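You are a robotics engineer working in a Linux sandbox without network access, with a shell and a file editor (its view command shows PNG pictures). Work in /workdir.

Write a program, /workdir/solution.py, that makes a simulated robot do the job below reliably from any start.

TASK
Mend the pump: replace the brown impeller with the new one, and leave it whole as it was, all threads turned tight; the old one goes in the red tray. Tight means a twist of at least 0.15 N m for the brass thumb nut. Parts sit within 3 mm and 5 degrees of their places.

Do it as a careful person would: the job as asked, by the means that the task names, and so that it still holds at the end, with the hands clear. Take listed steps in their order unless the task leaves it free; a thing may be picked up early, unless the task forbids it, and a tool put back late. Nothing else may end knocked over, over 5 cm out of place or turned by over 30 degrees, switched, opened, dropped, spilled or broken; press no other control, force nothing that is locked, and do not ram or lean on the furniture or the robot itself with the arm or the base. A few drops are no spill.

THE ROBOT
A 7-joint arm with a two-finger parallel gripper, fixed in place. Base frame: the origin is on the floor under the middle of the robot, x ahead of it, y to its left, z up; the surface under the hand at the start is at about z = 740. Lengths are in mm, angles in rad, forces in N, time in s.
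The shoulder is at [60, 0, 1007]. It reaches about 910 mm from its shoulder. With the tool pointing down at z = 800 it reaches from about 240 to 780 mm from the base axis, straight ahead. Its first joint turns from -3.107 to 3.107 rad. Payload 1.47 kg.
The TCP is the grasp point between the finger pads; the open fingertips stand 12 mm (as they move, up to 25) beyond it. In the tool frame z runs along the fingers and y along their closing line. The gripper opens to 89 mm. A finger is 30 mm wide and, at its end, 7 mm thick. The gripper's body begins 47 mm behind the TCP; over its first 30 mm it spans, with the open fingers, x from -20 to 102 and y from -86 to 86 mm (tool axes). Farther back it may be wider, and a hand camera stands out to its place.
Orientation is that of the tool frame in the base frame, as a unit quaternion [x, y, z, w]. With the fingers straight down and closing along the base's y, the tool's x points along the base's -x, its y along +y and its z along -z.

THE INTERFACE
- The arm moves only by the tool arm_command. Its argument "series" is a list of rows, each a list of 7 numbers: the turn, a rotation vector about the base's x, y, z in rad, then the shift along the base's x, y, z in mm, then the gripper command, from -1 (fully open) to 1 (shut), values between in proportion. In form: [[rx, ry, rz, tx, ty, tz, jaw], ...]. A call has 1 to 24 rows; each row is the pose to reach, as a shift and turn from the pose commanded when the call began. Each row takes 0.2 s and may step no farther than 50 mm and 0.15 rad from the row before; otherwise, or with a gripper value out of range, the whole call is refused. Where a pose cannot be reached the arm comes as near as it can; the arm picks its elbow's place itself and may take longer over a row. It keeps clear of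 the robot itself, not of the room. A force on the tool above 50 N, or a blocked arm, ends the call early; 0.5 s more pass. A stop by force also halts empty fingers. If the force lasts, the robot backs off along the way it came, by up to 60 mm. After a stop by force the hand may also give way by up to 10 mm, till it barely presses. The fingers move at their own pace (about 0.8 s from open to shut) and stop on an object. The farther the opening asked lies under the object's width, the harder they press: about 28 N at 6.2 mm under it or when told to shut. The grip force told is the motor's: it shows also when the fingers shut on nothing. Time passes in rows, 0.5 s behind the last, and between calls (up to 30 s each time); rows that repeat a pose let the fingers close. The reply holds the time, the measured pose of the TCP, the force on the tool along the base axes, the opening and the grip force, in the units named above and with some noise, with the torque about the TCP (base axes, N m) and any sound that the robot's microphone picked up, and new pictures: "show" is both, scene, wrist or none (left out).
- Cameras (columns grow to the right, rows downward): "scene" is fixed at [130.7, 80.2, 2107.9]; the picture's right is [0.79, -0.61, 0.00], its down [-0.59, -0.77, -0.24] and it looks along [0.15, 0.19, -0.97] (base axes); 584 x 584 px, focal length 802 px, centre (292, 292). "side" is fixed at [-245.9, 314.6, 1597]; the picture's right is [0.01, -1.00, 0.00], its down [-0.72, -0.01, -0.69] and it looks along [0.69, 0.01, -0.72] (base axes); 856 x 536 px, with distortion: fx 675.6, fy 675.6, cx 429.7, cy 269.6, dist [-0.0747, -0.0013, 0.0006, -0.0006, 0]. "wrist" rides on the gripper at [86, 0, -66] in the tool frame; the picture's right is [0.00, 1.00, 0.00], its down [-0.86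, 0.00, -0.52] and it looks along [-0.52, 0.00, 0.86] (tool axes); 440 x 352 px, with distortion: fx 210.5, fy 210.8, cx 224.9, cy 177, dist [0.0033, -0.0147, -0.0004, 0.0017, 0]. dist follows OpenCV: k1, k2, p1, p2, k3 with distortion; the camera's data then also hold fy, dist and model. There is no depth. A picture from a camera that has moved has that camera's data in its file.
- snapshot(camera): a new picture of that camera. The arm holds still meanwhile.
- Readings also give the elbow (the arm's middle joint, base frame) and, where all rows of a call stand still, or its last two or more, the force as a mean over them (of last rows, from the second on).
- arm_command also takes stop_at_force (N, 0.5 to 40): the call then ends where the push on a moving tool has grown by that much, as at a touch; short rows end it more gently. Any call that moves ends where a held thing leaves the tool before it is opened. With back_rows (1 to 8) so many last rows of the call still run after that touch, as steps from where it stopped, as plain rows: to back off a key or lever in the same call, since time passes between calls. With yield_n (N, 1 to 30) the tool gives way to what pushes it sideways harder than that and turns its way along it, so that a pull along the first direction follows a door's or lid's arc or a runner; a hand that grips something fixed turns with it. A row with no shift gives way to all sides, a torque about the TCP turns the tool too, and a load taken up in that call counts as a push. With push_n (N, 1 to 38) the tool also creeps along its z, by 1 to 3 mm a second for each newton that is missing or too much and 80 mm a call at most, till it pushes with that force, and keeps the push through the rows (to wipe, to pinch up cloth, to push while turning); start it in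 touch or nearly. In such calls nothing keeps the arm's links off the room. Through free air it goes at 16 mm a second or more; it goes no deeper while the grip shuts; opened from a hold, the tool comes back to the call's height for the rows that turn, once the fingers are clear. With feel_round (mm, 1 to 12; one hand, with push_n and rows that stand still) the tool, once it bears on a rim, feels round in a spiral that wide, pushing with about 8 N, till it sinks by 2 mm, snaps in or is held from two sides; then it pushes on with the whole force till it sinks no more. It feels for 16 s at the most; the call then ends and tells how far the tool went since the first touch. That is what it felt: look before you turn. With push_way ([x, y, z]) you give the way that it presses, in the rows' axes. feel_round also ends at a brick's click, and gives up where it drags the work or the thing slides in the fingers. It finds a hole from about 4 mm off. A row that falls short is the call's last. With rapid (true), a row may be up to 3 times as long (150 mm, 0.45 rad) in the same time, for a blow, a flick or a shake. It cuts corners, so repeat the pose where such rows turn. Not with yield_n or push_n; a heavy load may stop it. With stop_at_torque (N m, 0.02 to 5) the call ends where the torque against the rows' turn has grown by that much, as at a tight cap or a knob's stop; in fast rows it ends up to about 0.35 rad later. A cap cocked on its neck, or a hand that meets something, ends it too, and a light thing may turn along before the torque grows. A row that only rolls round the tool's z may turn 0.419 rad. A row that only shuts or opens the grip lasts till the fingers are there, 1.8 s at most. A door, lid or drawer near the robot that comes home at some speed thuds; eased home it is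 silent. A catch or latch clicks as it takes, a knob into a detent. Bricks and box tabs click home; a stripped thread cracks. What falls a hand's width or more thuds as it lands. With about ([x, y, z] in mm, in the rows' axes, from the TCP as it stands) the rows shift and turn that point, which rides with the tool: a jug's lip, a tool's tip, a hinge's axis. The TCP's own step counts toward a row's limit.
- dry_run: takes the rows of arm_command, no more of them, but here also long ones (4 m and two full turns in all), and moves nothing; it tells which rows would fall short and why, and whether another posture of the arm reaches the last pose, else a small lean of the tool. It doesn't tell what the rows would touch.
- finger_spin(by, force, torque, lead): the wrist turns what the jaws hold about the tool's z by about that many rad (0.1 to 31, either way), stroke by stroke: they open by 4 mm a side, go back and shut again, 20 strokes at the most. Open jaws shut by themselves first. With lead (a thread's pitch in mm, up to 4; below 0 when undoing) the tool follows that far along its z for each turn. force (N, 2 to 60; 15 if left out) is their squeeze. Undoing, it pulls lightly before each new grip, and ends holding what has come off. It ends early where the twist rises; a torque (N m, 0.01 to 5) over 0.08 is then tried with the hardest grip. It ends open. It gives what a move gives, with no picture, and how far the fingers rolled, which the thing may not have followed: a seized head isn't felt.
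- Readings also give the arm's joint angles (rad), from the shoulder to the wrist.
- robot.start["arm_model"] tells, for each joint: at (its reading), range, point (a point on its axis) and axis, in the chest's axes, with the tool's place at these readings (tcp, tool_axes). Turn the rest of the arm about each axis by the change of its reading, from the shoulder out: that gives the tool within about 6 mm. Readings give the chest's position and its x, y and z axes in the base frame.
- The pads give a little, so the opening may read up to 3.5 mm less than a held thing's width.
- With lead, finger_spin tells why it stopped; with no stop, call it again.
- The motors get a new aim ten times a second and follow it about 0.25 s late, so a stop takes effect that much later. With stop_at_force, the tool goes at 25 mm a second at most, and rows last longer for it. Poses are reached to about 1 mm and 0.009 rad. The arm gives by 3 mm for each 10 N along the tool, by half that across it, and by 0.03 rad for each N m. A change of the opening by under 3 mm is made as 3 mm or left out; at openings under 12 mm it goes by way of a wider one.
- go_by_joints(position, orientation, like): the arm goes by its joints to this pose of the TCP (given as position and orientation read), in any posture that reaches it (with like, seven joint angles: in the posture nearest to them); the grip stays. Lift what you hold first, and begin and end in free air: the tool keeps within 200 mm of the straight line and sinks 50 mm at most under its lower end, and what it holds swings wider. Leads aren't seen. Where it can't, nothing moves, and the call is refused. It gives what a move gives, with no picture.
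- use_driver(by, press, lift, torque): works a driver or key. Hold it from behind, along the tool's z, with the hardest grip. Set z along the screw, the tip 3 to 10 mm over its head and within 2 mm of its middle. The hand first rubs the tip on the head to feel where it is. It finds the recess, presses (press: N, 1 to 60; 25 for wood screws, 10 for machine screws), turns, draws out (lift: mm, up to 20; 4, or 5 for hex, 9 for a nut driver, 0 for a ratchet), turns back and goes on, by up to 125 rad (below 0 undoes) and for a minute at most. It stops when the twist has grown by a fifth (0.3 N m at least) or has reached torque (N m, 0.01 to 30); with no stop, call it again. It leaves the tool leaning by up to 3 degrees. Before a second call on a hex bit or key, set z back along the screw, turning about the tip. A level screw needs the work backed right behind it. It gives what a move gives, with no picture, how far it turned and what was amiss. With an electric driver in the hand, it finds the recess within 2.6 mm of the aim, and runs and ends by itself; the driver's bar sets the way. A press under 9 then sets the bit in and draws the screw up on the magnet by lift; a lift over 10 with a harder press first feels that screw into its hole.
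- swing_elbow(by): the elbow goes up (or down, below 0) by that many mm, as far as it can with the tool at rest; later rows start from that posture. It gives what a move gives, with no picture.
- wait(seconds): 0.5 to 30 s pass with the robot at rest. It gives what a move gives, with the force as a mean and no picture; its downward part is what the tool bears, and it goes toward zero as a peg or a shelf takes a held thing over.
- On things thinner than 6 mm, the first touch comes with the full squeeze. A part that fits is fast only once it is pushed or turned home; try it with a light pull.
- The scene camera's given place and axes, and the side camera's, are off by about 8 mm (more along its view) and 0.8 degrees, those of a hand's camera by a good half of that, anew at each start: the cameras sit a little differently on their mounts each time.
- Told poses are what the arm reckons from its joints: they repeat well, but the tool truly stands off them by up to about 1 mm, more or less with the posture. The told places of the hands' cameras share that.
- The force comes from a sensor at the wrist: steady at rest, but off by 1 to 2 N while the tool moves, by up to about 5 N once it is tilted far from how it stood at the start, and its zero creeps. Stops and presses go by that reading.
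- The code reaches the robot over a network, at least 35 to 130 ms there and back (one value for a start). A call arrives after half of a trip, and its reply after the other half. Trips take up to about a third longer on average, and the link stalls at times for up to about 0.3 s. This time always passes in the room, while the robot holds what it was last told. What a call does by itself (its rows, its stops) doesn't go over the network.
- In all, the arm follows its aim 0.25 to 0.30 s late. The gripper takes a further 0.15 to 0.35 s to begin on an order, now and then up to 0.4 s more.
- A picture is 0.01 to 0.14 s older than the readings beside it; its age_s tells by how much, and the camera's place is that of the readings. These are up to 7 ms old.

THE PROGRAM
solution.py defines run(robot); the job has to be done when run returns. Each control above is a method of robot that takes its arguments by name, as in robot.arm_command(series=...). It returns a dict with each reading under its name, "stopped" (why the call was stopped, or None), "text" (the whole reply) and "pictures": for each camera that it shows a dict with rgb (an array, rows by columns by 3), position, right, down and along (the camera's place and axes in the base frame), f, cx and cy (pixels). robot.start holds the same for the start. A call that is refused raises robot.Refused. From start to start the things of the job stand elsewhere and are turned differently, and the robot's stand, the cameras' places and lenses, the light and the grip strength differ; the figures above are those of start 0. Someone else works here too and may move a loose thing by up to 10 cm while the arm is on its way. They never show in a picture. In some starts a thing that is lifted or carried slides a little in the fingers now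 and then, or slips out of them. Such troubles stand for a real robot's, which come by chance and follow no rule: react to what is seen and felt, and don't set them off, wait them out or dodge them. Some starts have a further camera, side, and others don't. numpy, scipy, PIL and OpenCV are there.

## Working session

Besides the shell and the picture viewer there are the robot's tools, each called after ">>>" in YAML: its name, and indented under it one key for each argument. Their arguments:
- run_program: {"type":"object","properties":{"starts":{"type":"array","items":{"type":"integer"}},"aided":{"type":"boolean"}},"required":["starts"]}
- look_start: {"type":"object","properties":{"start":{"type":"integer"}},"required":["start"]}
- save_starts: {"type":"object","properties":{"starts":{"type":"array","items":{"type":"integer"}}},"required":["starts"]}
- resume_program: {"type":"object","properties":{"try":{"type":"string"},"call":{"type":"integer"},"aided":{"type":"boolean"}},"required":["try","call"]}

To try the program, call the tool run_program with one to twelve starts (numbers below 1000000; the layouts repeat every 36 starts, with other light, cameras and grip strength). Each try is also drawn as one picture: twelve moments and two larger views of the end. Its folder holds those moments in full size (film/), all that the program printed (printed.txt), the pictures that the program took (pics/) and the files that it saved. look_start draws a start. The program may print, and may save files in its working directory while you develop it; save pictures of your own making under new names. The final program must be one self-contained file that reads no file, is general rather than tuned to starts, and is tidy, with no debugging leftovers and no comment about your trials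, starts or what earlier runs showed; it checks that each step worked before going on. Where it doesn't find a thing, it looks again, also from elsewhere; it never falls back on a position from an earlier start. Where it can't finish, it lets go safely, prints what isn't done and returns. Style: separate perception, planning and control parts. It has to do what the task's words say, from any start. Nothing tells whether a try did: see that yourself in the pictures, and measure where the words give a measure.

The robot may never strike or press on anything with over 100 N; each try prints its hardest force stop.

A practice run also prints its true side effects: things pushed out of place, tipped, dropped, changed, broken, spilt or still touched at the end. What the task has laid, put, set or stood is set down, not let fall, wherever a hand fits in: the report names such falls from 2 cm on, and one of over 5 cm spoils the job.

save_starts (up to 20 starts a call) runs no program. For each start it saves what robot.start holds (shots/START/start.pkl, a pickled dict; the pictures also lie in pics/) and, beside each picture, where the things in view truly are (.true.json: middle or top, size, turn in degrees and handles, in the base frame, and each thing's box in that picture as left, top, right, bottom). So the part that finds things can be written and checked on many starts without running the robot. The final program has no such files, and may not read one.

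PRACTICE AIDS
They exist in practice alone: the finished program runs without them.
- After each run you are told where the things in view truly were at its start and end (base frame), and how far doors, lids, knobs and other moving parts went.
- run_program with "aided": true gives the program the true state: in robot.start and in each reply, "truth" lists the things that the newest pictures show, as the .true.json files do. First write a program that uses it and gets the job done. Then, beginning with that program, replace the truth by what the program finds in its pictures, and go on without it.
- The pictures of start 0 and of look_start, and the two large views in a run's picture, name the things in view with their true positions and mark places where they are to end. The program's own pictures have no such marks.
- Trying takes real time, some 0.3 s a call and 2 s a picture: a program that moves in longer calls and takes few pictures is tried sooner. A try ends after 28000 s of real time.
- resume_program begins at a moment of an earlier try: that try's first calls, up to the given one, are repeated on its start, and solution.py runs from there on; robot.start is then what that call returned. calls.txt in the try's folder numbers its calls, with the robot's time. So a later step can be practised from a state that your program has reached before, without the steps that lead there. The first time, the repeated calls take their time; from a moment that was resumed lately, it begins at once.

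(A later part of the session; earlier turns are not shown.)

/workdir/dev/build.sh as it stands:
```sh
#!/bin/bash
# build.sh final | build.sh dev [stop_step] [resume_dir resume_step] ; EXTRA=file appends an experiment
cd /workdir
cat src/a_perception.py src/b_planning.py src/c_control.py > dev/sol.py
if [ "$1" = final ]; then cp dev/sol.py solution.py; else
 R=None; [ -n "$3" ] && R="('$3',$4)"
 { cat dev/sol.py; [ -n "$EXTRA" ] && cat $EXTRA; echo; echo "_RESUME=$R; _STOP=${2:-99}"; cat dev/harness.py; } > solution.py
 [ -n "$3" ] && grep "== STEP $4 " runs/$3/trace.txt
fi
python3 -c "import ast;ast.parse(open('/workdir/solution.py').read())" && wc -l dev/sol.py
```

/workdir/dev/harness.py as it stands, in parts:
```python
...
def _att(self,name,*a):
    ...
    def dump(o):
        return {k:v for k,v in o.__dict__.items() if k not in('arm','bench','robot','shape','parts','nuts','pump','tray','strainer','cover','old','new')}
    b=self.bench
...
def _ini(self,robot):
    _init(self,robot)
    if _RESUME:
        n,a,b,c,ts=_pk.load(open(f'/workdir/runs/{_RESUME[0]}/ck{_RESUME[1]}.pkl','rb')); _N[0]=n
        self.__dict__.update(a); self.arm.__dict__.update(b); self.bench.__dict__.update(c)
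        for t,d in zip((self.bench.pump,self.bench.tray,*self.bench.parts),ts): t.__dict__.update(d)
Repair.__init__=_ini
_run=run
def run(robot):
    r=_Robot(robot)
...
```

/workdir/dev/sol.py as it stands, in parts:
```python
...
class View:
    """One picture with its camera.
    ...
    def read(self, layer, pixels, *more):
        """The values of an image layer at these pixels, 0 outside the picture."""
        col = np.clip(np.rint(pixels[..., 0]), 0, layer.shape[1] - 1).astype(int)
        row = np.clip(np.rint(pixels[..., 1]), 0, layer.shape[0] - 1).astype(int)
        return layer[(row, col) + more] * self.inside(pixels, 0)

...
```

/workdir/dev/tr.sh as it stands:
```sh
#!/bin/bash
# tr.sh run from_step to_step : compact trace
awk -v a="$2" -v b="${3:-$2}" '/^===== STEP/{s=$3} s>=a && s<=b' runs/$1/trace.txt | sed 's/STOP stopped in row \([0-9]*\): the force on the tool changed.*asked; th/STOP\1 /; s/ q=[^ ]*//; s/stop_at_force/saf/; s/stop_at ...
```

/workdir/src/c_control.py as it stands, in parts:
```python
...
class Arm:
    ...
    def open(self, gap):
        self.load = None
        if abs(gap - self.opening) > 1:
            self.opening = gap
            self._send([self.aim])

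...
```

```bash
cd /workdir && sed -n 1,420p src/c_control.py
```

```text
# ======================================================================================
# Control: the arm
# ======================================================================================

class Mishap(Exception):
    """A step did not go as planned; it may be tried again."""


class Arm:
    """Moves the tool. `aim` is the commanded pose and `tool` the measured one.

    `load` is the width of what the fingers hold, and `sounds` collects what was heard.
    """

    def __init__(self, robot):
        self.robot, self.load, self.sounds = robot, None, ""
        self._read(robot.start)
        self.aim, self.opening = self.tool, self.gap

    def _read(self, reply):
        self.tool = pose(*reply["position"])
        self.tool[:3, :3] = Rotation.from_quat(reply["orientation"]).as_matrix()
        self.gap, self.stopped, self.text = reply["finger_gap"], reply["stopped"], reply["text"]
        self.sounds += " ".join(re.findall(r"heard: (.*)", self.text))

    def _call(self, control, **arguments):
        try:
            self._read(control(**arguments))
        except self.robot.Refused as refusal:
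            raise Mishap(f"the robot refused a move ({refusal})") from None

    def _check_load(self):
        if self.load is not None and self.gap < self.load - 4:
            self.load = None
            raise Mishap("the part slipped out of the fingers")

    def _send(self, path, **options):
        jaw = float(np.clip(1 - self.opening / 44.5, -1, 1))
        series = [[*Rotation.from_matrix(frame[:3, :3] @ self.aim[:3, :3].T).as_rotvec().tolist(),
                   *(frame[:3, 3] - self.aim[:3, 3]).tolist(), jaw] for frame in path]
        self._call(self.robot.arm_command, series=series, **options)
        if self.stopped and "row's line" in self.stopped:
            way = path[-1][:3, 3] - self.aim[:3, 3]
            share = (self.tool[:3, 3] - self.aim[:3, 3]) @ way / (way @ way)
            self.aim = pose(*(share * way)) @ self.aim
        else:
            self.aim = self.tool if self.stopped or "push_n" in options else path[-1]
        self._check_load()

    def follow(self, path, **options):
        """Goes through the poses, one a row. Tells whether it got to the end."""
        for k in range(0, len(path), 24):
            self._send(path[k:k + 24], **options)
            if self.stopped:
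                return False
        return True

    def move(self, target, step=30.0, by_way_of=None, **options):
        """Goes to a pose through free air."""
        corner = self.aim if by_way_of is None else by_way_of
        for _ in range(2):
            if not self.follow(route(self.aim, corner, target, step), **options):
                raise Mishap("the hand met something on its way")
            turn = Rotation.from_matrix(target[:3, :3] @ self.tool[:3, :3].T).magnitude()
            if np.linalg.norm(target[:3, 3] - self.tool[:3, 3]) < 3 and turn < 0.035:
                return
            corner = self.aim = self.tool
        raise Mishap("the arm fell short of a pose")

    def rise(self, height, step=10.0, **options):
        """Goes straight up, or down if negative. Tells whether it went all the way."""
        return self.follow(glide(self.aim, raised(self.aim, height), step), **options)

    def touch(self, depth, force=3.0, step=1.0):
        """Creeps down by at most `depth`. Tells whether it met something."""
        return not self.rise(-depth, step, stop_at_force=force)

    def push(self, force, rows=12, **options):
        self._send([self.aim] * rows, push_n=force, **options)

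    def open(self, gap):
        self.load = None
        if abs(gap - self.opening) > 1:
            self.opening = gap
            self._send([self.aim])

    def grip(self, width):
        self.open(width - 12)
        if not -3.5 < self.gap - width < 1.5:
            raise Mishap(f"the fingers closed to {self.gap:.1f} mm, not on the part")
        self.load = width

    def screw(self, turns, pitch, **options):
        """Turns the gripped nut, clockwise if positive. Returns the turns made.

        The fingers end open, unless the nut has come off its thread.
        """
        self._call(self.robot.finger_spin, by=float(np.clip(2 * np.pi * turns, -31, 31)),
                   lead=float(np.sign(turns) * pitch), force=30, **options)
        self.aim = self.tool
        if "come off" not in self.text:
            self.load, self.opening = None, self.gap
        return float(re.search(r"fingers rolled: (\S+)", self.text).group(1)) / (2 * np.pi)

    def straighten(self, target):
        """Goes to a pose by the joints, with the elbow upright."""
        self._call(self.robot.go_by_joints, position=target[:3, 3].tolist(),
                   orientation=Rotation.from_matrix(target[:3, :3]).as_quat().tolist(),
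                   like=[float(bearing(target)), 0.2, 0.0, 1.7, 0.0, 1.2, float(-twist(target))])
        self.aim = self.tool if self.stopped else target
        self._check_load()

    def picture(self, camera):
        return self.robot.snapshot(camera=camera)["pictures"][camera]


# ======================================================================================
# Control: what is where
# ======================================================================================

class Thing:
    """Something on the worktop. `frame` is its pose, None until it is found."""

    def __init__(self, name, shape):
        self.name, self.shape, self.frame, self.state = name, shape, None, "loose"


class Part(Thing):
    """A part of the pump: "fitted" at its `seat`, "held" in the hand or "loose".

    It is gripped across `width`, with the TCP `grip_height` above its foot. On its way
    onto the pump it can first touch `entry` above its seat. A fitted part that is not
    yet home stands `proud` above its seat.
    """

    def __init__(self, name, shape, seat, width, grip_height, entry, state="fitted"):
        super().__init__(name, shape)
        self.seat, self.width, self.grip_height = np.array(seat, float), width, grip_height
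        self.entry, self.state, self.open_gap = entry, state, width + 13
        self.in_hand, self.proud = None, 0.0

    def holds(self):
        """Heights of the TCP and openings for picking the part up, the best first."""
        highest = self.shape.height + fingertip(self.width) - 9
        return [(self.grip_height, self.open_gap), (self.grip_height, self.width + 8),
                (max(self.grip_height, highest), self.width + 8)]


class Bench:
    """Keeps track of the things with the hand camera."""

    def __init__(self, arm):
        self.arm, self.mount, self.ground, self.views = arm, pose(), None, []
        top = RIM_Z + COVER_THICK
        self.pump, self.tray = Thing("pump", PUMP), Thing("red tray", RED_TRAY)
        self.strainer = Part("strainer", STRAINER, (0, 0, top), 52, 32, 19)
        self.nuts = [Part("thumb nut", NUT, (x, 0, top), 23, 29, STUD_TOP - top)
                     for x in (STUD_X, -STUD_X)]
        self.cover = Part("cover", COVER, (0, 0, RIM_Z), 34, 33, STUD_TOP - RIM_Z)
        self.old = Part("brown impeller", OLD_IMPELLER, (0, 0, 104.5), 16, 39.5, 19)
        self.new = Part("new impeller", NEW_IMPELLER, (0, 0, 104.5), 16, 39.5, 19, "loose")
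        self.parts = [self.strainer, *self.nuts, self.cover, self.old, self.new]

    # ---- What is known

    def shape_of(self, thing):
        shape = thing.shape
        for part in self.parts if thing is self.pump else ():
            if part.state == "fitted":
                shape = shape.carrying(part.shape, part.seat + (0, 0, part.proud))
        return shape

    def seat_of(self, part):
        return self.pump.frame @ pose(*part.seat)

    def standing(self, but=None):
        return [thing for thing in (self.pump, self.tray, *self.parts)
                if thing.state == "loose" and thing.frame is not None and thing is not but]

    def held(self):
        return next((part for part in self.parts if part.state == "held"), None)

    def others(self, but=None):
        return [(thing.frame, self.shape_of(thing).solids) for thing in self.standing(but)]

    def obstacles(self, but=None):
        return np.vstack([outline(*other) for other in self.others(but)])

    def unclaimed(self, part, sightings):
        """The first of the sightings that is not where another part stands."""
        places = [other.frame for other in self.standing(part)
                  if isinstance(other, Part) and isinstance(part, Part)]
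        return next((seen for seen in sightings if seen.score > SEEN
                     and all(apart(seen.frame, place) > 15 for place in places)), None)

    # ---- Getting about

    def square_roll(self):
        """The roll at which the fingers close along the pump's ears."""
        pump = self.pump.frame
        return bearing(pump) + wrap(yaw_of(pump) + np.pi / 2 - bearing(pump), np.pi)

    def travel_height(self):
        part = self.held()
        hang = 25 if part is None else part.in_hand[2, 3]
        return self.pump.frame[2, 3] + self.shape_of(self.pump).height + hang + 22

    def travel(self, target):
        """Goes over everything to a pose, and feels its way on the last leg down."""
        arm, height = self.arm, self.travel_height()
        arm.move(lifted(target, height), 30 if self.held() else 45, lifted(arm.aim, height))
        if target[2, 3] < height - 1:
            arm.move(target, 6, stop_at_force=12)

    def settle(self):
        """Rises clear of everything and brings the elbow upright."""
        arm = self.arm
        top = lifted(arm.aim, self.travel_height() + 40)
        arm.move(top, 20, raised(arm.aim, min(20, top[2, 3] - arm.aim[2, 3])))
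        arm.straighten(drawn_in(tool_pose(top[:3, 3], self.square_roll()), 20))

    # ---- Looking

    def look(self):
        arm, part = self.arm, self.held()
        hand = [(arm.tool, finger_solids(arm.gap))]
        hand += [] if part is None else [(arm.tool @ part.in_hand, part.shape.solids)]
        return View(arm.picture("wrist"), self.mount, hand)

    def overhead(self, frame, roll, back=60.0):
        """Looks at a pose from the travel height, with the camera nearly straight above it."""
        tool = tool_pose((*frame[:2, 3], self.travel_height()), roll) @ pose(x=-back)
        self.travel(drawn_in(tool, 12))
        return self.look()

    def spot(self, thing, view):
        """The best sighting of a thing in one view, at or near its last place."""
        shape, others = self.shape_of(thing), self.others(thing)
        found = [fit([view], shape, thing.frame, sliding(shape), others)]
        if found[0].score < SURE:
            found += search(view, shape, thing.frame, 140, others, 0 if thing is self.pump else 4)
        return self.unclaimed(thing, best_first(found))

    def refresh(self, view, but=None):
        """Follows the things that ought to show in this view and have been moved."""
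        for thing in self.standing(but):
            if judge([view], self.shape_of(thing), thing.frame, self.others(thing)).shown > 0.35:
                seen = self.spot(thing, view)
                if seen and seen.score > SURE and apart(seen.frame, thing.frame) > 3:
                    thing.frame = seen.frame

    def survey(self, wanted):
        """Looks over the whole worktop for these things and for bare ground."""
        level, views, self.views = raised(self.pump.frame, -3), self.views, []
        for tool in survey_poses(level, self.travel_height() + 60):
            self.travel(tool)
            views.append(self.look())
        self.ground = bare_ground(views[-5:], level, self.others())
        for thing in wanted:
            found = locate(views, self.shape_of(thing), level, 520, self.others(thing))
            seen = self.unclaimed(thing, found)
            if seen is None:
                raise Mishap(f"the {thing.name} is not to be seen")
            thing.frame = seen.frame

    def sight(self, thing):
        """Finds a thing anew from above. Returns the view that shows it."""
        for attempt in range(5):
            if attempt == 3 or thing.frame is None:
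                self.survey([thing])
            view = self.overhead(thing.frame, self.square_roll() + (0, 0.7, -0.7)[attempt % 3])
            self.refresh(view, thing)
            seen = self.spot(thing, view)
            if seen:
                moved, thing.frame = apart(seen.frame, thing.frame), seen.frame
                if moved < 8:
                    return view
        raise Mishap(f"the {thing.name} is not to be seen")

    def measure_pump(self):
        """Fits the pump closely from where the hand is, above all its rim. Returns the view."""
        view, pump = self.look(), self.pump
        seen = fit([view], self.shape_of(pump), pump.frame, (20, 20, 0.3, 0.003, 0.003, 0.2),
                   self.others(pump), pivot=raised(pump.frame, RIM_Z))
        if seen.score < SEEN or apart(seen.frame, pump.frame) > 8:
            raise Mishap("the pump is not where it was")
        middle = apply(seen.frame, (0, 0, RIM_Z))
        pump.frame = pose(*middle[:2], pump.frame[2, 3], yaw_of(seen.frame))
        return view

    def measure_held(self, part, view):
        """Fits how the part sits in the fingers, and checks that it has not slid."""
        tool, view.hand = self.arm.tool, view.hand[:1]
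        frame, pads = tool @ part.in_hand, tool @ pose(z=15)
        turn = 0.03 if part.shape.period else 0
        free = fit([view], part.shape, frame, (3, 0.3, 3, 0, 0.1, turn), (), (6, 4, 3, 2, 1.5), pads)
        seen = fit([view], part.shape, frame, (0.5, 0.3, 0.2, 0, 0, turn), (), (2, 1.5), pads)
        if tilt_of(frame) > 0.05 or free.edges > seen.edges + 0.2:
            raise Mishap(f"the {part.name} sits askew in the fingers")
        part.in_hand = np.linalg.inv(tool) @ seen.frame

    def find_pump(self):
        """Finds the pump roughly: in the fixed cameras, else by sweeping the hand camera."""
        arm, shape = self.arm, self.shape_of(self.pump)
        scene = View(arm.picture("scene"))
        eye, along = scene.camera[:3, 3], scene.camera[:3, 2]
        middle = pose(*(eye + along * (WORKTOP - eye[2]) / along[2]))
        views = [scene] + [View(arm.picture(name)) for name in arm.robot.start["pictures"]
                           if name == "side"]
        for tool in [None] + survey_poses(middle, WORKTOP + 330):
            if tool is not None:
                arm.straighten(tool)
                views = [self.look(), View(arm.picture("scene"))]
            for view in views:
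                found = search(view, shape, middle, 700, rise=15)
                if found and found[0].score > SEEN:
                    frame = found[0].frame
                    self.pump.frame = pose(*frame[:2, 3], WORKTOP, yaw_of(frame))
                    return
        raise Mishap("the pump is not to be seen")

    def calibrate(self):
        """Measures the pump and the hand camera's mount from several sides and by a touch."""
        arm, pump, shape = self.arm, self.pump, self.shape_of(self.pump)
        ahead, self.mount, views, frames = bearing(pump.frame), pose(), [], []
        arm.open(89)
        arm.straighten(drawn_in(tool_over(pump.frame, 290, ahead + 1.2) @ pose(x=-40), 20))
        for turn, back, height in ((1.2, 40, 270), (1.9, 0, 215), (0.7, 55, 210), (-0.6, 0, 230),
                                   (-1.9, 45, 215), (-1.0, 10, 205), (0, 20, 210)):
            self.travel(drawn_in(tool_over(pump.frame, height, ahead + turn) @ pose(x=-back), 12))
            view = self.look()
            found = search(view, shape, pump.frame, 30 if views else 160, rise=10, keep=3)
            if found and found[0].score > SURE:
                views.append(view)
                frames.append(found[0].frame)
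                pump.frame = found[0].frame
        if len(views) < 4:
            raise Mishap("the pump is not where it was")
        height = np.median([frame[2, 3] for frame in frames])
        pump.frame = calibrate(views, shape, frames, height)[1].frame
        arm.open(0)
        top = drawn_in(tool_over(pump.frame, shape.height + fingertip(0) + 16, ahead), 6)
        self.travel(top)
        if not arm.touch(32, 2.5, 1.5):
            raise Mishap("the top of the pump was not felt")
        height = arm.tool[2, 3] - fingertip(0) - shape.height
        arm.move(top)
        mount, seen = calibrate(views, shape, frames, height)
        if seen.edges < SURE:
            raise Mishap("the views of the pump disagree")
        self.mount, pump.frame, self.views = mount, seen.frame, views


# ======================================================================================
# Control: the job
# ======================================================================================

PITCH = 1.0
THREAD = 6.0
TIGHT = 0.25


class Repair:
    """The steps of the job. Each one can be called again after a mishap."""

    def __init__(self, robot):
        self.arm = Arm(robot)
        self.bench = Bench(self.arm)
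        self.dragged = np.zeros(3)

    def steps(self):
        bench = self.bench
        return [("find the pump", self.find_pump),
                ("find the new impeller and the red tray", bench.survey, [bench.new, bench.tray]),
                ("take off the strainer", self.take_off, bench.strainer),
                ("take off the first nut", self.take_off, bench.nuts[0]),
                ("take off the second nut", self.take_off, bench.nuts[1]),
                ("take off the cover", self.take_off, bench.cover),
                ("put the brown impeller in the red tray", self.scrap, bench.old),
                ("press on the new impeller", self.press_on, bench.new),
                ("put on the cover", self.put_on, bench.cover),
                ("screw on the second nut", self.screw_on, bench.nuts[1]),
                ("screw on the first nut", self.screw_on, bench.nuts[0]),
                ("put the pump back in its place", self.push_back),
                ("press on the strainer", self.press_on, bench.strainer),
                ("see that the brown impeller is in the red tray", self.scrap, bench.old)]

    def find_pump(self):
        self.bench.find_pump()
        self.bench.calibrate()

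    # ---- Taking hold

    def grasp(self, part, frame, tool):
        """Comes down from just above a part whose pose is known and closes on it."""
        arm = self.arm
        arm.move(raised(tool, part.shape.height + fingertip(arm.gap) + 4
                        - (tool[2, 3] - frame[2, 3])), 6, stop_at_force=8)
        if arm.touch(arm.aim[2, 3] - tool[2, 3], 5, 3):
            if arm.tool[2, 3] - fingertip(arm.gap) > frame[2, 3] + part.shape.height - 7:
                raise Mishap(f"the fingers met something on their way to the {part.name}")
            arm.rise(1)
        arm.grip(part.width)
        part.in_hand = np.linalg.inv(arm.tool) @ frame
        part.in_hand[1, 3] = 0

    def grasp_fitted(self, part):
        arm, bench = self.arm, self.bench
        arm.open(part.open_gap)
        bench.sight(bench.pump)
        hover = part.proud + part.shape.height + fingertip(part.open_gap) + 18
        bench.travel(drawn_in(tool_over(bench.seat_of(part), hover, bench.square_roll())))
        bench.measure_pump()
        frame = raised(bench.seat_of(part), part.proud)
        self.grasp(part, frame, tool_over(frame, part.grip_height, bench.square_roll()))

    def pick_up(self, part):
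        """Finds a loose part, measures it from two places and lifts it."""
```

```bash
cd /workdir && sed -n '421,$p' src/c_control.py
```

```text
        arm, bench = self.arm, self.bench
        views = [bench.sight(part)]
        roll = bench.square_roll()
        if part.shape.period:
            roll += wrap(yaw_of(part.frame) - yaw_of(bench.pump.frame), part.shape.period)
        tool, gap = choose_hold(part.frame, part.holds(), roll, bench.obstacles(part))
        hold = np.linalg.inv(pose(*part.frame[:3, 3])) @ tool
        arm.open(gap)
        bench.travel(raised(tool, part.shape.height + fingertip(gap) + 20 - hold[2, 3]))
        views.append(bench.look())
        others = bench.others(part)
        seen = fit(views, part.shape, part.frame, sliding(part.shape, rise=8), others,
                   (8, 5, 3, 2, 1.5))
        if judge(views[1:], part.shape, seen.frame, others).score < SEEN:
            raise Mishap(f"the {part.name} is not where it was")
        part.frame = seen.frame
        self.grasp(part, part.frame, pose(*part.frame[:3, 3]) @ hold)
        part.state = "held"
        arm.rise(15, 5)

    # ---- Letting go

    def set_down(self, part, tool):
        """Lowers the held part until it stands, near this pose of the tool, and lets go."""
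        arm = self.arm
        self.bench.travel(raised(tool, 20))
        if not arm.touch(32, 2.5, 1.5):
            raise Mishap(f"nothing bears the {part.name} there")
        frame = arm.tool @ part.in_hand
        arm.open(part.open_gap)
        part.state, part.frame = "loose", pose(*frame[:3, 3], yaw_of(frame))
        arm.rise(part.shape.height + 12)

    def park(self, part):
        bench, roll, spot = self.bench, self.bench.square_roll(), None
        for _ in range(4):
            last, spot = spot, choose_parking(bench.ground, part, roll, bench.pump.frame,
                                              bench.obstacles())
            if spot is None:
                raise Mishap(f"there is no room to put the {part.name} down")
            if last is not None and apart(spot, last) < 25:
                break
            bench.refresh(bench.overhead(spot, roll, 0))
        try:
            self.set_down(part, holding(part.in_hand, spot, roll))
        except Mishap:
            points, room = bench.ground
            room[np.linalg.norm(points - spot[:3, 3], axis=1) < 50] = 0
            raise

    def in_tray(self, part):
        bench = self.bench
        bench.sight(bench.tray)
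        bench.sight(part)
        offset = apply(np.linalg.inv(bench.tray.frame), part.frame[:3, 3])
        return (np.abs(offset[:2]) < (42, 27)).all()

    def scrap(self, part):
        bench = self.bench
        if part.state == "loose" and self.in_tray(part):
            return
        self.free(part)
        bench.sight(bench.tray)
        tray = bench.tray.frame
        shortfall = max(0.0, 25 - spare_reach(tool_over(tray, 60, 0)))
        toward = apply(np.linalg.inv(tray), SHOULDER)[:2]
        offset = np.clip(toward / np.linalg.norm(toward) * shortfall, (-22, -9), (22, 9))
        tool, _ = choose_hold(tray @ pose(*offset, 4), [(part.in_hand[2, 3], part.open_gap)],
                              bench.square_roll(), bench.obstacles(bench.tray))
        self.set_down(part, tool)
        if not self.in_tray(part):
            raise Mishap(f"the {part.name} is not in the red tray")

    # ---- Taking apart

    def take_off(self, part):
        self.free(part)
        self.park(part)

    def free(self, part):
        """Gets a part into the hand, off the pump or from where it lies."""
        arm, bench = self.arm, self.bench
        if part.state == "loose":
            self.pick_up(part)
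        if part.state == "fitted":
            if part in bench.nuts:
                self.unscrew(part)
            else:
                self.grasp_fitted(part)
            if not arm.rise(part.entry - part.proud + 5, 1.5, stop_at_force=40):
                raise Mishap(f"the {part.name} does not come off")
            part.state = "held"
            if part in bench.nuts:
                bench.settle()

    def unscrew(self, nut):
        self.draw_near()
        self.grasp_fitted(nut)
        for _ in range(5):
            nut.proud -= PITCH * self.arm.screw(-5, PITCH)
            nut.proud = min(nut.proud, THREAD)
            if self.arm.load is not None:
                return
            self.arm.grip(nut.width)
        raise Mishap("a thumb nut does not come off")

    def drag(self, shift):
        """Slides the pump over the worktop by the spigot of its cover."""
        arm, bench = self.arm, self.bench
        self.grasp_fitted(bench.cover)
        start = arm.tool[:3, 3]
        arm.follow(glide(arm.aim, pose(*shift) @ arm.aim, 1.5), stop_at_force=20)
        went = (arm.tool[:3, 3] - start) * (1, 1, 0)
        self.dragged, bench.pump.frame = self.dragged + went, pose(*went) @ bench.pump.frame
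        arm.open(bench.cover.open_gap)
        arm.rise(25)

    def draw_near(self):
        """Brings the pump nearer if one of its nuts is out of reach."""
        bench = self.bench
        tools = [tool_over(bench.seat_of(nut), nut.grip_height + 20, 0) for nut in bench.nuts]
        shift = max((drawn_in(tool, 18)[:3, 3] - tool[:3, 3] for tool in tools), key=np.linalg.norm)
        if np.linalg.norm(shift) > 8:
            self.drag(shift)

    def push_back(self):
        if np.linalg.norm(self.dragged) > 3:
            self.drag(-self.dragged)

    # ---- Putting together

    def seating_pose(self, part, height):
        """The tool's pose that holds the part this high over its seat."""
        return holding(part.in_hand, raised(self.bench.seat_of(part), height),
                       self.bench.square_roll(), part.shape.period)

    def above_seat(self, part):
        return (self.arm.tool @ part.in_hand)[2, 3] - self.bench.seat_of(part)[2, 3]

    def insert(self, part):
        """Picks a part up afresh, finds its way onto the pump and lowers it till it bears."""
        arm, bench = self.arm, self.bench
        if part.state == "held":
            self.park(part)
        if part in bench.nuts:
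            self.draw_near()
        self.pick_up(part)
        bench.sight(bench.pump)
        bench.travel(self.seating_pose(part, part.entry + 10))
        bench.measure_held(part, bench.measure_pump())
        for offset in [(0, 0), *arc(0, 0, 0, 0.9, 5)[::-1, :2]]:
            arm.move(pose(*offset) @ self.seating_pose(part, part.entry + 2.5))
            arm.touch(part.entry + 5)
            if self.above_seat(part) < part.entry - 2.5:
                return
        arm.push(8, 5, feel_round=4)
        if self.above_seat(part) > part.entry - 2.5:
            raise Mishap(f"the {part.name} did not find its way")

    def leave(self, part, proud):
        self.arm.open(part.open_gap)
        part.state, part.proud = "fitted", proud
        self.arm.rise(part.shape.height + 8, 5)

    def put_on(self, part):
        self.insert(part)
        if self.above_seat(part) > 1:
            self.arm.push(6, yield_n=2)
        if self.above_seat(part) > 2.5:
            raise Mishap(f"the {part.name} does not go down")
        self.leave(part, 0.0)

    def press_on(self, part):
        """Sets a push fit on its place, then presses it home with the shut fingers."""
        arm, bench = self.arm, self.bench
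        if part.state != "fitted":
            arm.sounds = ""
            self.insert(part)
            arm.push(8, yield_n=2)
            if self.above_seat(part) > part.entry - 5:
                raise Mishap(f"the {part.name} does not go down")
            self.leave(part, max(0.0, self.above_seat(part)))
        else:
            bench.sight(bench.pump)
        top = tool_over(bench.seat_of(part), part.shape.height + fingertip(0), bench.square_roll())
        arm.open(0)
        arm.move(raised(top, part.proud + 6), 6, stop_at_force=8)
        if not arm.touch(part.proud + 10):
            raise Mishap(f"the {part.name} was not felt")
        for force in (12, 25, 38):
            if "snap" not in arm.sounds:
                arm.push(force)
        if "snap" not in arm.sounds:
            arm.rise(-22, 1)
        part.proud = arm.tool[2, 3] - top[2, 3]
        bench.settle()
        if part.proud > 2.5:
            self.free(part)
            raise Mishap(f"the {part.name} does not go home")
        part.proud = 0.0

    def screw_on(self, nut):
        """Sets a nut on its stud and turns it down until it is tight."""
        arm, bench = self.arm, self.bench
        if nut.state != "fitted":
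            self.insert(nut)
            self.leave(nut, THREAD)
        self.grasp_fitted(nut)
        left, tight = nut.proud, False
        for _ in range(6):
            if not tight and left > -2.5:
                left -= PITCH * arm.screw((left + 3) / PITCH, PITCH, torque=TIGHT)
                nut.proud, tight = max(left, 0.0), "torque asked" in arm.text
        arm.open(nut.open_gap)
        bench.settle()
        if not tight or left > 2:
            nut.proud = nut.proud if tight else THREAD / 2
            self.free(nut)
            raise Mishap("a thumb nut does not run down its thread")
        nut.proud = 0.0

    # ---- Mishaps

    def recover(self):
        """Makes the hand safe after a mishap, so that the step can begin anew."""
        arm, bench = self.arm, self.bench
        part = bench.held()
        if part is not None and arm.load is None:
            part.state, part.frame = "loose", None
        if bench.held() is None and arm.gap > 5:
            arm.open(min(89, max(arm.opening, arm.gap + 8)))
        if bench.pump.frame is not None:
            bench.settle()

    def attempt(self, name, step, *arguments):
        for tries in range(7):
            try:
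                if tries:
                    self.recover()
                step(*arguments)
                return True
            except Mishap as mishap:
                print(f"While trying to {name}: {mishap}.")
        return False

    def finish(self):
        """Puts down what is still in the hand and draws the hand clear."""
        self.recover()
        if self.bench.held() is not None:
            self.park(self.bench.held())
            self.bench.settle()


def run(robot):
    repair = Repair(robot)
    steps = repair.steps()
    for k, step in enumerate(steps):
        if not repair.attempt(*step):
            print("Not done:", "; ".join(name for name, *_ in steps[k:]))
            break
    repair.attempt("draw the hand clear", repair.finish)
```

>>> run_program:
  starts: [14,11,0,2]
  aided: true

```text
start 14: the program ran to its end; ended at 30 s after 22 calls; force stops 0; side effects: none; picture: runs/020_start14/film.png
truly, at the start (base frame, mm): grey pump cover middle [392.0, 605.0, 878.0], turned -45.0 degrees; new impeller middle [503.0, 426.0, 761.0], turned 121.0 degrees; brass thumb nut middle [353.0, 644.0, 878.0], turned -45.0 degrees; brass thumb nut middle [432.0, 565.0, 878.0], turned -45.0 degrees; black strainer middle [392.0, 605.0, 887.0], turned -45.0 degrees; pump scrap top [562.0, 520.0, 750.0], turned -45.0 degrees
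truly, at the end (base frame, mm): grey pump cover middle [392.0, 605.0, 878.0], turned -45.0 degrees; new impeller middle [503.0, 426.0, 761.0], turned 121.0 degrees; brass thumb nut middle [353.0, 644.0, 878.0], turned -45.0 degrees; brass thumb nut middle [432.0, 565.0, 878.0], turned -45.0 degrees; black strainer middle [392.0, 605.0, 887.0], turned -45.0 degrees; pump scrap top [562.0, 520.0, 750.0], turned -45.0 degrees; blue cooler pump middle [399.0, 611.0, 814.0], turned -45.0 degrees; grey tray middle [421.0, 576.0, 747.0], turned -45.0 degrees; red tray middle [562.0, 520.0, 755.0], turned -45.0 degrees; pump leaflet middle [634.0, 782.0, 873.0], turned -51.0 degrees
Traceback (most recent call last):
  File "solution.py", line 1413, in run
    try: _run(r)
         ~~~~^^^
  File "solution.py", line 1309, in run
    if not repair.attempt(*step):
           ~~~~~~~~~~~~~~^^^^^^^
  File "solution.py", line 1398, in _att
    _pk.dump((_N[0],dump(self),dump(self.arm),dump(b),[dump(t) for t in (b.pump,b.tray,*b.parts)]),open(f'ck{k}.pkl','wb')); self.arm.robot=r
    ~~~~~~~~^^^^^^^^^^^^^^^^^^^^^^^^^^^^^^^^^^^^^^^^^^^^^^^^^^^^^^^^^^^^^^^^^^^^^^^^^^^^^^^^^^^^^^^^^^^^^^^^^^^^^^^^^^^^^^^
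_pickle.PicklingError: Can't pickle <class '<run_path>.View'>: import of module '<run_path>' failed

start 11: the program ran to its end; ended at 29 s after 22 calls; force stops 0; side effects: none; picture: runs/020_start11/film.png
truly, at the start (base frame, mm): grey pump cover middle [216.0, 569.0, 878.0], turned -45.0 degrees; new impeller middle [107.0, 660.0, 761.0], turned -169.0 degrees; brass thumb nut middle [176.0, 609.0, 878.0], turned -45.0 degrees; brass thumb nut middle [255.0, 530.0, 878.0], turned -45.0 degrees; black strainer middle [216.0, 569.0, 887.0], turned -45.0 degrees; pump scrap top [385.0, 484.0, 750.0], turned -45.0 degrees; blue cooler pump middle [222.0, 576.0, 814.0], turned -45.0 degrees
truly, at the end (base frame, mm): grey pump cover middle [216.0, 569.0, 878.0], turned -45.0 degrees; new impeller middle [107.0, 660.0, 761.0], turned -169.0 degrees; brass thumb nut middle [176.0, 609.0, 878.0], turned -45.0 degrees; brass thumb nut middle [255.0, 530.0, 878.0], turned -45.0 degrees; black strainer middle [216.0, 569.0, 887.0], turned -45.0 degrees; pump scrap top [385.0, 484.0, 750.0], turned -45.0 degrees; blue cooler pump middle [222.0, 576.0, 814.0], turned -45.0 degrees; grey tray middle [244.0, 541.0, 747.0], turned -45.0 degrees; red tray middle [385.0, 484.0, 755.0], turned -45.0 degrees; pump leaflet middle [475.0, 732.0, 873.0], turned -46.0 degrees
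Traceback (most recent call last):
  File "solution.py", line 1413, in run
    try: _run(r)
         ~~~~^^^
  File "solution.py", line 1309, in run
    if not repair.attempt(*step):
           ~~~~~~~~~~~~~~^^^^^^^
  File "solution.py", line 1398, in _att
    _pk.dump((_N[0],dump(self),dump(self.arm),dump(b),[dump(t) for t in (b.pump,b.tray,*b.parts)]),open(f'ck{k}.pkl','wb')); self.arm.robot=r
    ~~~~~~~~^^^^^^^^^^^^^^^^^^^^^^^^^^^^^^^^^^^^^^^^^^^^^^^^^^^^^^^^^^^^^^^^^^^^^^^^^^^^^^^^^^^^^^^^^^^^^^^^^^^^^^^^^^^^^^^
_pickle.PicklingError: Can't pickle <class '<run_path>.View'>: import of module '<run_path>' failed

start 0: the program ran to its end; ended at 30 s after 22 calls; force stops 0; side effects: none; picture: runs/020_start0/film.png
truly, at the start (base frame, mm): grey pump cover middle [322.0, 463.0, 878.0], turned -45.0 degrees; new impeller middle [341.0, 200.0, 755.0], turned -6.0 degrees; brass thumb nut middle [282.0, 503.0, 878.0], turned -45.0 degrees; brass thumb nut middle [361.0, 424.0, 878.0], turned -45.0 degrees; black strainer middle [322.0, 463.0, 887.0], turned -45.0 degrees; pump scrap top [491.0, 378.0, 750.0], turned -45.0 degrees
truly, at the end (base frame, mm): grey pump cover middle [322.0, 463.0, 878.0], turned -45.0 degrees; new impeller middle [341.0, 200.0, 755.0], turned -6.0 degrees; brass thumb nut middle [282.0, 503.0, 878.0], turned -45.0 degrees; brass thumb nut middle [361.0, 424.0, 878.0], turned -45.0 degrees; black strainer middle [322.0, 463.0, 887.0], turned -45.0 degrees; pump scrap top [491.0, 378.0, 750.0], turned -45.0 degrees; blue cooler pump middle [328.0, 470.0, 814.0], turned -45.0 degrees; grey tray middle [350.0, 435.0, 747.0], turned -45.0 degrees; red tray middle [491.0, 378.0, 755.0], turned -45.0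 degrees; pump leaflet middle [556.0, 668.0, 873.0], turned -43.0 degrees
Traceback (most recent call last):
  File "solution.py", line 1413, in run
    try: _run(r)
         ~~~~^^^
  File "solution.py", line 1309, in run
    if not repair.attempt(*step):
           ~~~~~~~~~~~~~~^^^^^^^
  File "solution.py", line 1398, in _att
    _pk.dump((_N[0],dump(self),dump(self.arm),dump(b),[dump(t) for t in (b.pump,b.tray,*b.parts)]),open(f'ck{k}.pkl','wb')); self.arm.robot=r
    ~~~~~~~~^^^^^^^^^^^^^^^^^^^^^^^^^^^^^^^^^^^^^^^^^^^^^^^^^^^^^^^^^^^^^^^^^^^^^^^^^^^^^^^^^^^^^^^^^^^^^^^^^^^^^^^^^^^^^^^
_pickle.PicklingError: Can't pickle <class '<run_path>.View'>: import of module '<run_path>' failed

start 2: the program ran to its end; ended at 29 s after 22 calls; force stops 0; side effects: none; picture: runs/020_start2/film.png
truly, at the start (base frame, mm): grey pump cover middle [322.0, 463.0, 878.0], turned -45.0 degrees; new impeller middle [278.0, 356.0, 761.0], turned 151.0 degrees; brass thumb nut middle [282.0, 503.0, 878.0], turned -45.0 degrees; brass thumb nut middle [361.0, 424.0, 878.0], turned -45.0 degrees; black strainer middle [322.0, 463.0, 887.0], turned -45.0 degrees; pump scrap top [491.0, 378.0, 750.0], turned -45.0 degrees
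truly, at the end (base frame, mm): grey pump cover middle [322.0, 463.0, 878.0], turned -45.0 degrees; new impeller middle [278.0, 356.0, 761.0], turned 151.0 degrees; brass thumb nut middle [282.0, 503.0, 878.0], turned -45.0 degrees; brass thumb nut middle [361.0, 424.0, 878.0], turned -45.0 degrees; black strainer middle [322.0, 463.0, 887.0], turned -45.0 degrees; pump scrap top [491.0, 378.0, 750.0], turned -45.0 degrees; blue cooler pump middle [328.0, 470.0, 814.0], turned -45.0 degrees; grey tray middle [350.0, 435.0, 747.0], turned -45.0 degrees; red tray middle [491.0, 378.0, 755.0], turned -45.0 degrees; pump leaflet middle [555.0, 672.0, 873.0], turned -47.0 degrees
Traceback (most recent call last):
  File "solution.py", line 1413, in run
    try: _run(r)
         ~~~~^^^
  File "solution.py", line 1309, in run
    if not repair.attempt(*step):
           ~~~~~~~~~~~~~~^^^^^^^
  File "solution.py", line 1398, in _att
    _pk.dump((_N[0],dump(self),dump(self.arm),dump(b),[dump(t) for t in (b.pump,b.tray,*b.parts)]),open(f'ck{k}.pkl','wb')); self.arm.robot=r
    ~~~~~~~~^^^^^^^^^^^^^^^^^^^^^^^^^^^^^^^^^^^^^^^^^^^^^^^^^^^^^^^^^^^^^^^^^^^^^^^^^^^^^^^^^^^^^^^^^^^^^^^^^^^^^^^^^^^^^^^
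_pickle.PicklingError: Can't pickle <class '<run_path>.View'>: import of module '<run_path>' failed
```

```bash
cd /workdir && python3 - <<'E'
s=open('dev/harness.py').read()
s=s.replace("""        return {k:v for k,v in o.__dict__.items() if k not in('arm',""","""        return {k:([x.__dict__ for x in v] if k=='views' else v) for k,v in o.__dict__.items() if k not in('arm',""")
s=s.replace("""self.bench.__dict__.update(c)
""","""self.bench.__dict__.update(c)
        vs=[View.__new__(View) for _ in c['views']]
        for v,d in zip(vs,c['views']): v.__dict__.update(d)
        self.bench.views=vs
""")
open('dev/harness.py','w').write(s)
E
dev/build.sh dev; W=170 dev/tr.sh 020_start14 0 1 | tail -32
```

```text
1312 dev/sol.py
 TRUE pump leaflet [634. 782. 873.] -51.0 0
6 travel.move t=7.3 n=5 p=[380.0,601.5,960.9] r=171.5 F=[-0.1,0.2,0.2] Tz=-0.01 g=88.8/0.1 
7 look.picture PIC 3
8 travel.move t=10.1 n=9 p=[395.1,546.5,957.1] r=102.7 F=[-0.1,0.0,0.5] Tz=0.0 g=88.8/0.2 
9 look.picture PIC 4
10 travel.move t=13.1 n=10 p=[377.5,596.5,977.2] r=28.0 F=[-0.1,0.2,0.2] Tz=-0.01 g=88.8/0.2 
11 look.picture PIC 5
12 travel.move t=16.0 n=10 p=[351.2,614.5,962.0] r=-46.5 F=[-0.1,0.1,0.0] Tz=-0.02 g=88.8/0.1 
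13 look.picture PIC 6
14 travel.move t=18.4 n=7 p=[389.4,599.1,951.5] r=5.6 F=[-0.1,0.0,0.0] Tz=-0.01 g=88.8/0.2 
15 look.picture PIC 7
16 travel.move t=20.9 n=8 p=[389.9,592.3,958.0] r=62.7 F=[-0.2,-0.1,0.2] Tz=-0.01 g=88.8/0.1 
17 look.picture PIC 8
18 calibrate.open t=23.4 n=1 p=[389.9,592.3,958.2] r=62.6 F=[-0.1,0.1,0.1] Tz=-0.01 g=0.0/17.7 m[-0.17,0.04,0.2]
19 travel.move t=24.4 n=1 p=[390.9,602.6,951.5] r=62.6 F=[-0.2,0.1,0.1] Tz=-0.01 g=0.0/18.6 
20 travel.move t=25.5 n=2 p=[391.3,604.3,946.0] r=62.6 F=[-0.1,0.2,0.3] Tz=-0.01 g=0.0/18.5 {saf: 12} 
21 touch.rise t=29.0 n=22 p=[391.3,603.9,927.6] r=62.6 F=[0.0,-0.1,1.0] Tz=-0.01 g=0.0/18.4 {saf: 2.5} STOP15 e commanded pose now lies on the r 
22 calibrate.move t=30.0 n=1 p=[391.0,604.1,945.5] r=62.6 F=[0.1,0.0,0.1] Tz=-0.01 g=0.0/18.0 
 mount [4.01 5.18 5.39] [-0.23 0.26 0.33] pump [391.9 603.99 745.6 ] -44.9710509608287
Traceback (most recent call last):
 File "solution.py",line 1413,in run
 try: _run(r)
 ~~~~^^^
 File "solution.py",line 1309,in run
 if not repair.attempt(*step):
 ~~~~~~~~~~~~~~^^^^^^^
 File "solution.py",line 1398,in _att
 _pk.dump((_N[0],dump(self),dump(self.arm),dump(b),[dump(t) for t in (b.pump,b.tray,*b.parts)]),open(fck{k}.pkl,wb)); self.arm.robot=r
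 ~~~~~~~~^^^^^^^^^^^^^^^^^^^^^^^^^^^^^^^^^^^^^^^^^^^^^^^^^^^^^^^^^^^^^^^^^^^^^^^^^^^^^^^^^^^^^^^^^^^^^^^^^^^^^^^^^^^^^^^
_pickle.PicklingError: Cant pickle <class <run_path>.View>: import of module <run_path> failed

END 22 real 40s
```

>>> run_program:
  starts: [14,11,0,2]
  aided: true

```text
start 14: the program ran to its end; ended at 608 s after 159 calls; force stops 0; side effects: pump cover is still touched; picture: runs/021_start14/film.png
truly, at the start (base frame, mm): grey pump cover middle [392.0, 605.0, 878.0], turned -45.0 degrees; new impeller middle [503.0, 426.0, 761.0], turned 121.0 degrees; brass thumb nut middle [353.0, 644.0, 878.0], turned -45.0 degrees; brass thumb nut middle [432.0, 565.0, 878.0], turned -45.0 degrees; black strainer middle [392.0, 605.0, 887.0], turned -45.0 degrees; pump scrap top [562.0, 520.0, 750.0], turned -45.0 degrees
truly, at the end (base frame, mm): grey pump cover middle [384.0, 585.0, 956.0], turned -45.0 degrees; new impeller middle [503.0, 426.0, 761.0], turned 122.0 degrees; brass thumb nut middle [580.0, 241.0, 747.0], turned 125.0 degrees; brass thumb nut middle [527.0, 300.0, 747.0], turned -47.0 degrees; black strainer middle [592.0, 349.0, 756.0], turned -40.0 degrees; brown impeller middle [385.0, 587.0, 866.0], turned -45.0 degrees; pump scrap top [562.0, 520.0, 750.0], turned -45.0 degrees; blue cooler pump middle [392.0, 594.0, 814.0], turned -45.0 degrees; grey tray middle [421.0, 576.0, 747.0], turned -45.0 degrees; red tray middle [562.0, 520.0, 755.0], turned -45.0 degrees; pump leaflet middle [634.0, 782.0, 873.0], turned -51.0 degrees
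While trying to take off the cover: there is no room to put the cover down.
While trying to take off the cover: there is no room to put the cover down.
While trying to take off the cover: there is no room to put the cover down.
While trying to take off the cover: there is no room to put the cover down.
While trying to take off the cover: there is no room to put the cover down.
While trying to take off the cover: there is no room to put the cover down.
While trying to take off the cover: there is no room to put the cover down.
Not done: take off the cover; put the brown impeller in the red tray; press on the new impeller; put on the cover; screw on the second nut; screw on the first nut; put the pump back in its place; press on the strainer; see that the brown impeller is in the red tray
While trying to draw the hand clear: there is no room to put the cover down.
While trying to draw the hand clear: there is no room to put the cover down.
While trying to draw the hand clear: there is no room to put the cover down.
While trying to draw the hand clear: there is no room to put the cover down.
While trying to draw the hand clear: there is no room to put the cover down.
While trying to draw the hand clear: there is no room to put the cover down.
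While trying to draw the hand clear: there is no room to put the cover down.

start 11: the program ran to its end; ended at 735 s after 241 calls; force stops 0; side effects: pump cover is still touched; picture: runs/021_start11/film.png
truly, at the start (base frame, mm): grey pump cover middle [216.0, 569.0, 878.0], turned -45.0 degrees; new impeller middle [107.0, 660.0, 761.0], turned -169.0 degrees; brass thumb nut middle [176.0, 609.0, 878.0], turned -45.0 degrees; brass thumb nut middle [255.0, 530.0, 878.0], turned -45.0 degrees; black strainer middle [216.0, 569.0, 887.0], turned -45.0 degrees; pump scrap top [385.0, 484.0, 750.0], turned -45.0 degrees; blue cooler pump middle [222.0, 576.0, 814.0], turned -45.0 degrees
truly, at the end (base frame, mm): grey pump cover middle [217.0, 571.0, 955.0], turned -40.0 degrees; new impeller middle [216.0, 570.0, 866.0], turned -165.0 degrees; brass thumb nut middle [-48.0, 606.0, 747.0], turned 133.0 degrees; brass thumb nut middle [-16.0, 662.0, 747.0], turned 134.0 degrees; black strainer middle [283.0, 390.0, 762.0], turned -45.0 degrees; brown impeller middle [386.0, 485.0, 765.0], turned -45.0 degrees; pump scrap top [385.0, 485.0, 750.0], turned -45.0 degrees; blue cooler pump middle [222.0, 576.0, 814.0], turned -45.0 degrees; grey tray middle [244.0, 541.0, 747.0], turned -45.0 degrees; red tray middle [385.0, 485.0, 755.0], turned -45.0 degrees; pump leaflet middle [475.0, 732.0, 873.0], turned -46.0 degrees
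While trying to press on the new impeller: the part slipped out of the fingers.
While trying to put on the cover: the cover sits askew in the fingers.
While trying to put on the cover: there is no room to put the cover down.
While trying to put on the cover: there is no room to put the cover down.
While trying to put on the cover: there is no room to put the cover down.
While trying to put on the cover: there is no room to put the cover down.
While trying to put on the cover: there is no room to put the cover down.
While trying to put on the cover: there is no room to put the cover down.
Not done: put on the cover; screw on the second nut; screw on the first nut; put the pump back in its place; press on the strainer; see that the brown impeller is in the red tray
While trying to draw the hand clear: there is no room to put the cover down.
While trying to draw the hand clear: there is no room to put the cover down.
While trying to draw the hand clear: there is no room to put the cover down.
While trying to draw the hand clear: there is no room to put the cover down.
While trying to draw the hand clear: there is no room to put the cover down.
While trying to draw the hand clear: there is no room to put the cover down.
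While trying to draw the hand clear: there is no room to put the cover down.

start 0: the program ran to its end; ended at 1134 s after 286 calls; force stops 0; side effects: none; picture: runs/021_start0/film.png
truly, at the start (base frame, mm): grey pump cover middle [322.0, 463.0, 878.0], turned -45.0 degrees; new impeller middle [341.0, 200.0, 755.0], turned -6.0 degrees; brass thumb nut middle [282.0, 503.0, 878.0], turned -45.0 degrees; brass thumb nut middle [361.0, 424.0, 878.0], turned -45.0 degrees; black strainer middle [322.0, 463.0, 887.0], turned -45.0 degrees; pump scrap top [491.0, 378.0, 750.0], turned -45.0 degrees
truly, at the end (base frame, mm): grey pump cover middle [324.0, 465.0, 878.0], turned -45.0 degrees; new impeller middle [324.0, 465.0, 866.0], turned 15.0 degrees; brass thumb nut middle [284.0, 505.0, 878.0], turned 120.0 degrees; brass thumb nut middle [363.0, 425.0, 878.0], turned 117.0 degrees; black strainer middle [324.0, 465.0, 887.0], turned -45.0 degrees; brown impeller middle [492.0, 379.0, 765.0], turned -45.0 degrees; pump scrap top [492.0, 379.0, 750.0], turned -45.0 degrees; red tray middle [492.0, 379.0, 755.0], turned -45.0 degrees; blue cooler pump middle [330.0, 471.0, 814.0], turned -45.0 degrees; grey tray middle [351.0, 436.0, 747.0], turned -45.0 degrees; pump leaflet middle [556.0, 668.0, 873.0], turned -43.0 degrees

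start 2: the program ran to its end; ended at 1290 s after 397 calls; force stops 0; side effects: none; picture: runs/021_start2/film.png
truly, at the start (base frame, mm): grey pump cover middle [322.0, 463.0, 878.0], turned -45.0 degrees; new impeller middle [278.0, 356.0, 761.0], turned 151.0 degrees; brass thumb nut middle [282.0, 503.0, 878.0], turned -45.0 degrees; brass thumb nut middle [361.0, 424.0, 878.0], turned -45.0 degrees; black strainer middle [322.0, 463.0, 887.0], turned -45.0 degrees; pump scrap top [491.0, 378.0, 750.0], turned -45.0 degrees
truly, at the end (base frame, mm): grey pump cover middle [323.0, 465.0, 878.0], turned -45.0 degrees; new impeller middle [323.0, 465.0, 866.0], turned 16.0 degrees; brass thumb nut middle [283.0, 504.0, 878.0], turned 69.0 degrees; brass thumb nut middle [363.0, 425.0, 878.0], turned 63.0 degrees; black strainer middle [323.0, 465.0, 887.0], turned -39.0 degrees; brown impeller middle [493.0, 377.0, 765.0], turned -45.0 degrees; pump scrap top [492.0, 379.0, 750.0], turned -45.0 degrees; red tray middle [492.0, 379.0, 755.0], turned -45.0 degrees; blue cooler pump middle [329.0, 471.0, 814.0], turned -45.0 degrees; grey tray middle [351.0, 435.0, 747.0], turned -45.0 degrees; pump leaflet middle [555.0, 672.0, 873.0], turned -47.0 degrees
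While trying to press on the new impeller: the new impeller sits askew in the fingers.
While trying to put on the cover: the cover sits askew in the fingers.
While trying to screw on the second nut: the part slipped out of the fingers.
While trying to screw on the first nut: the part slipped out of the fingers.
```

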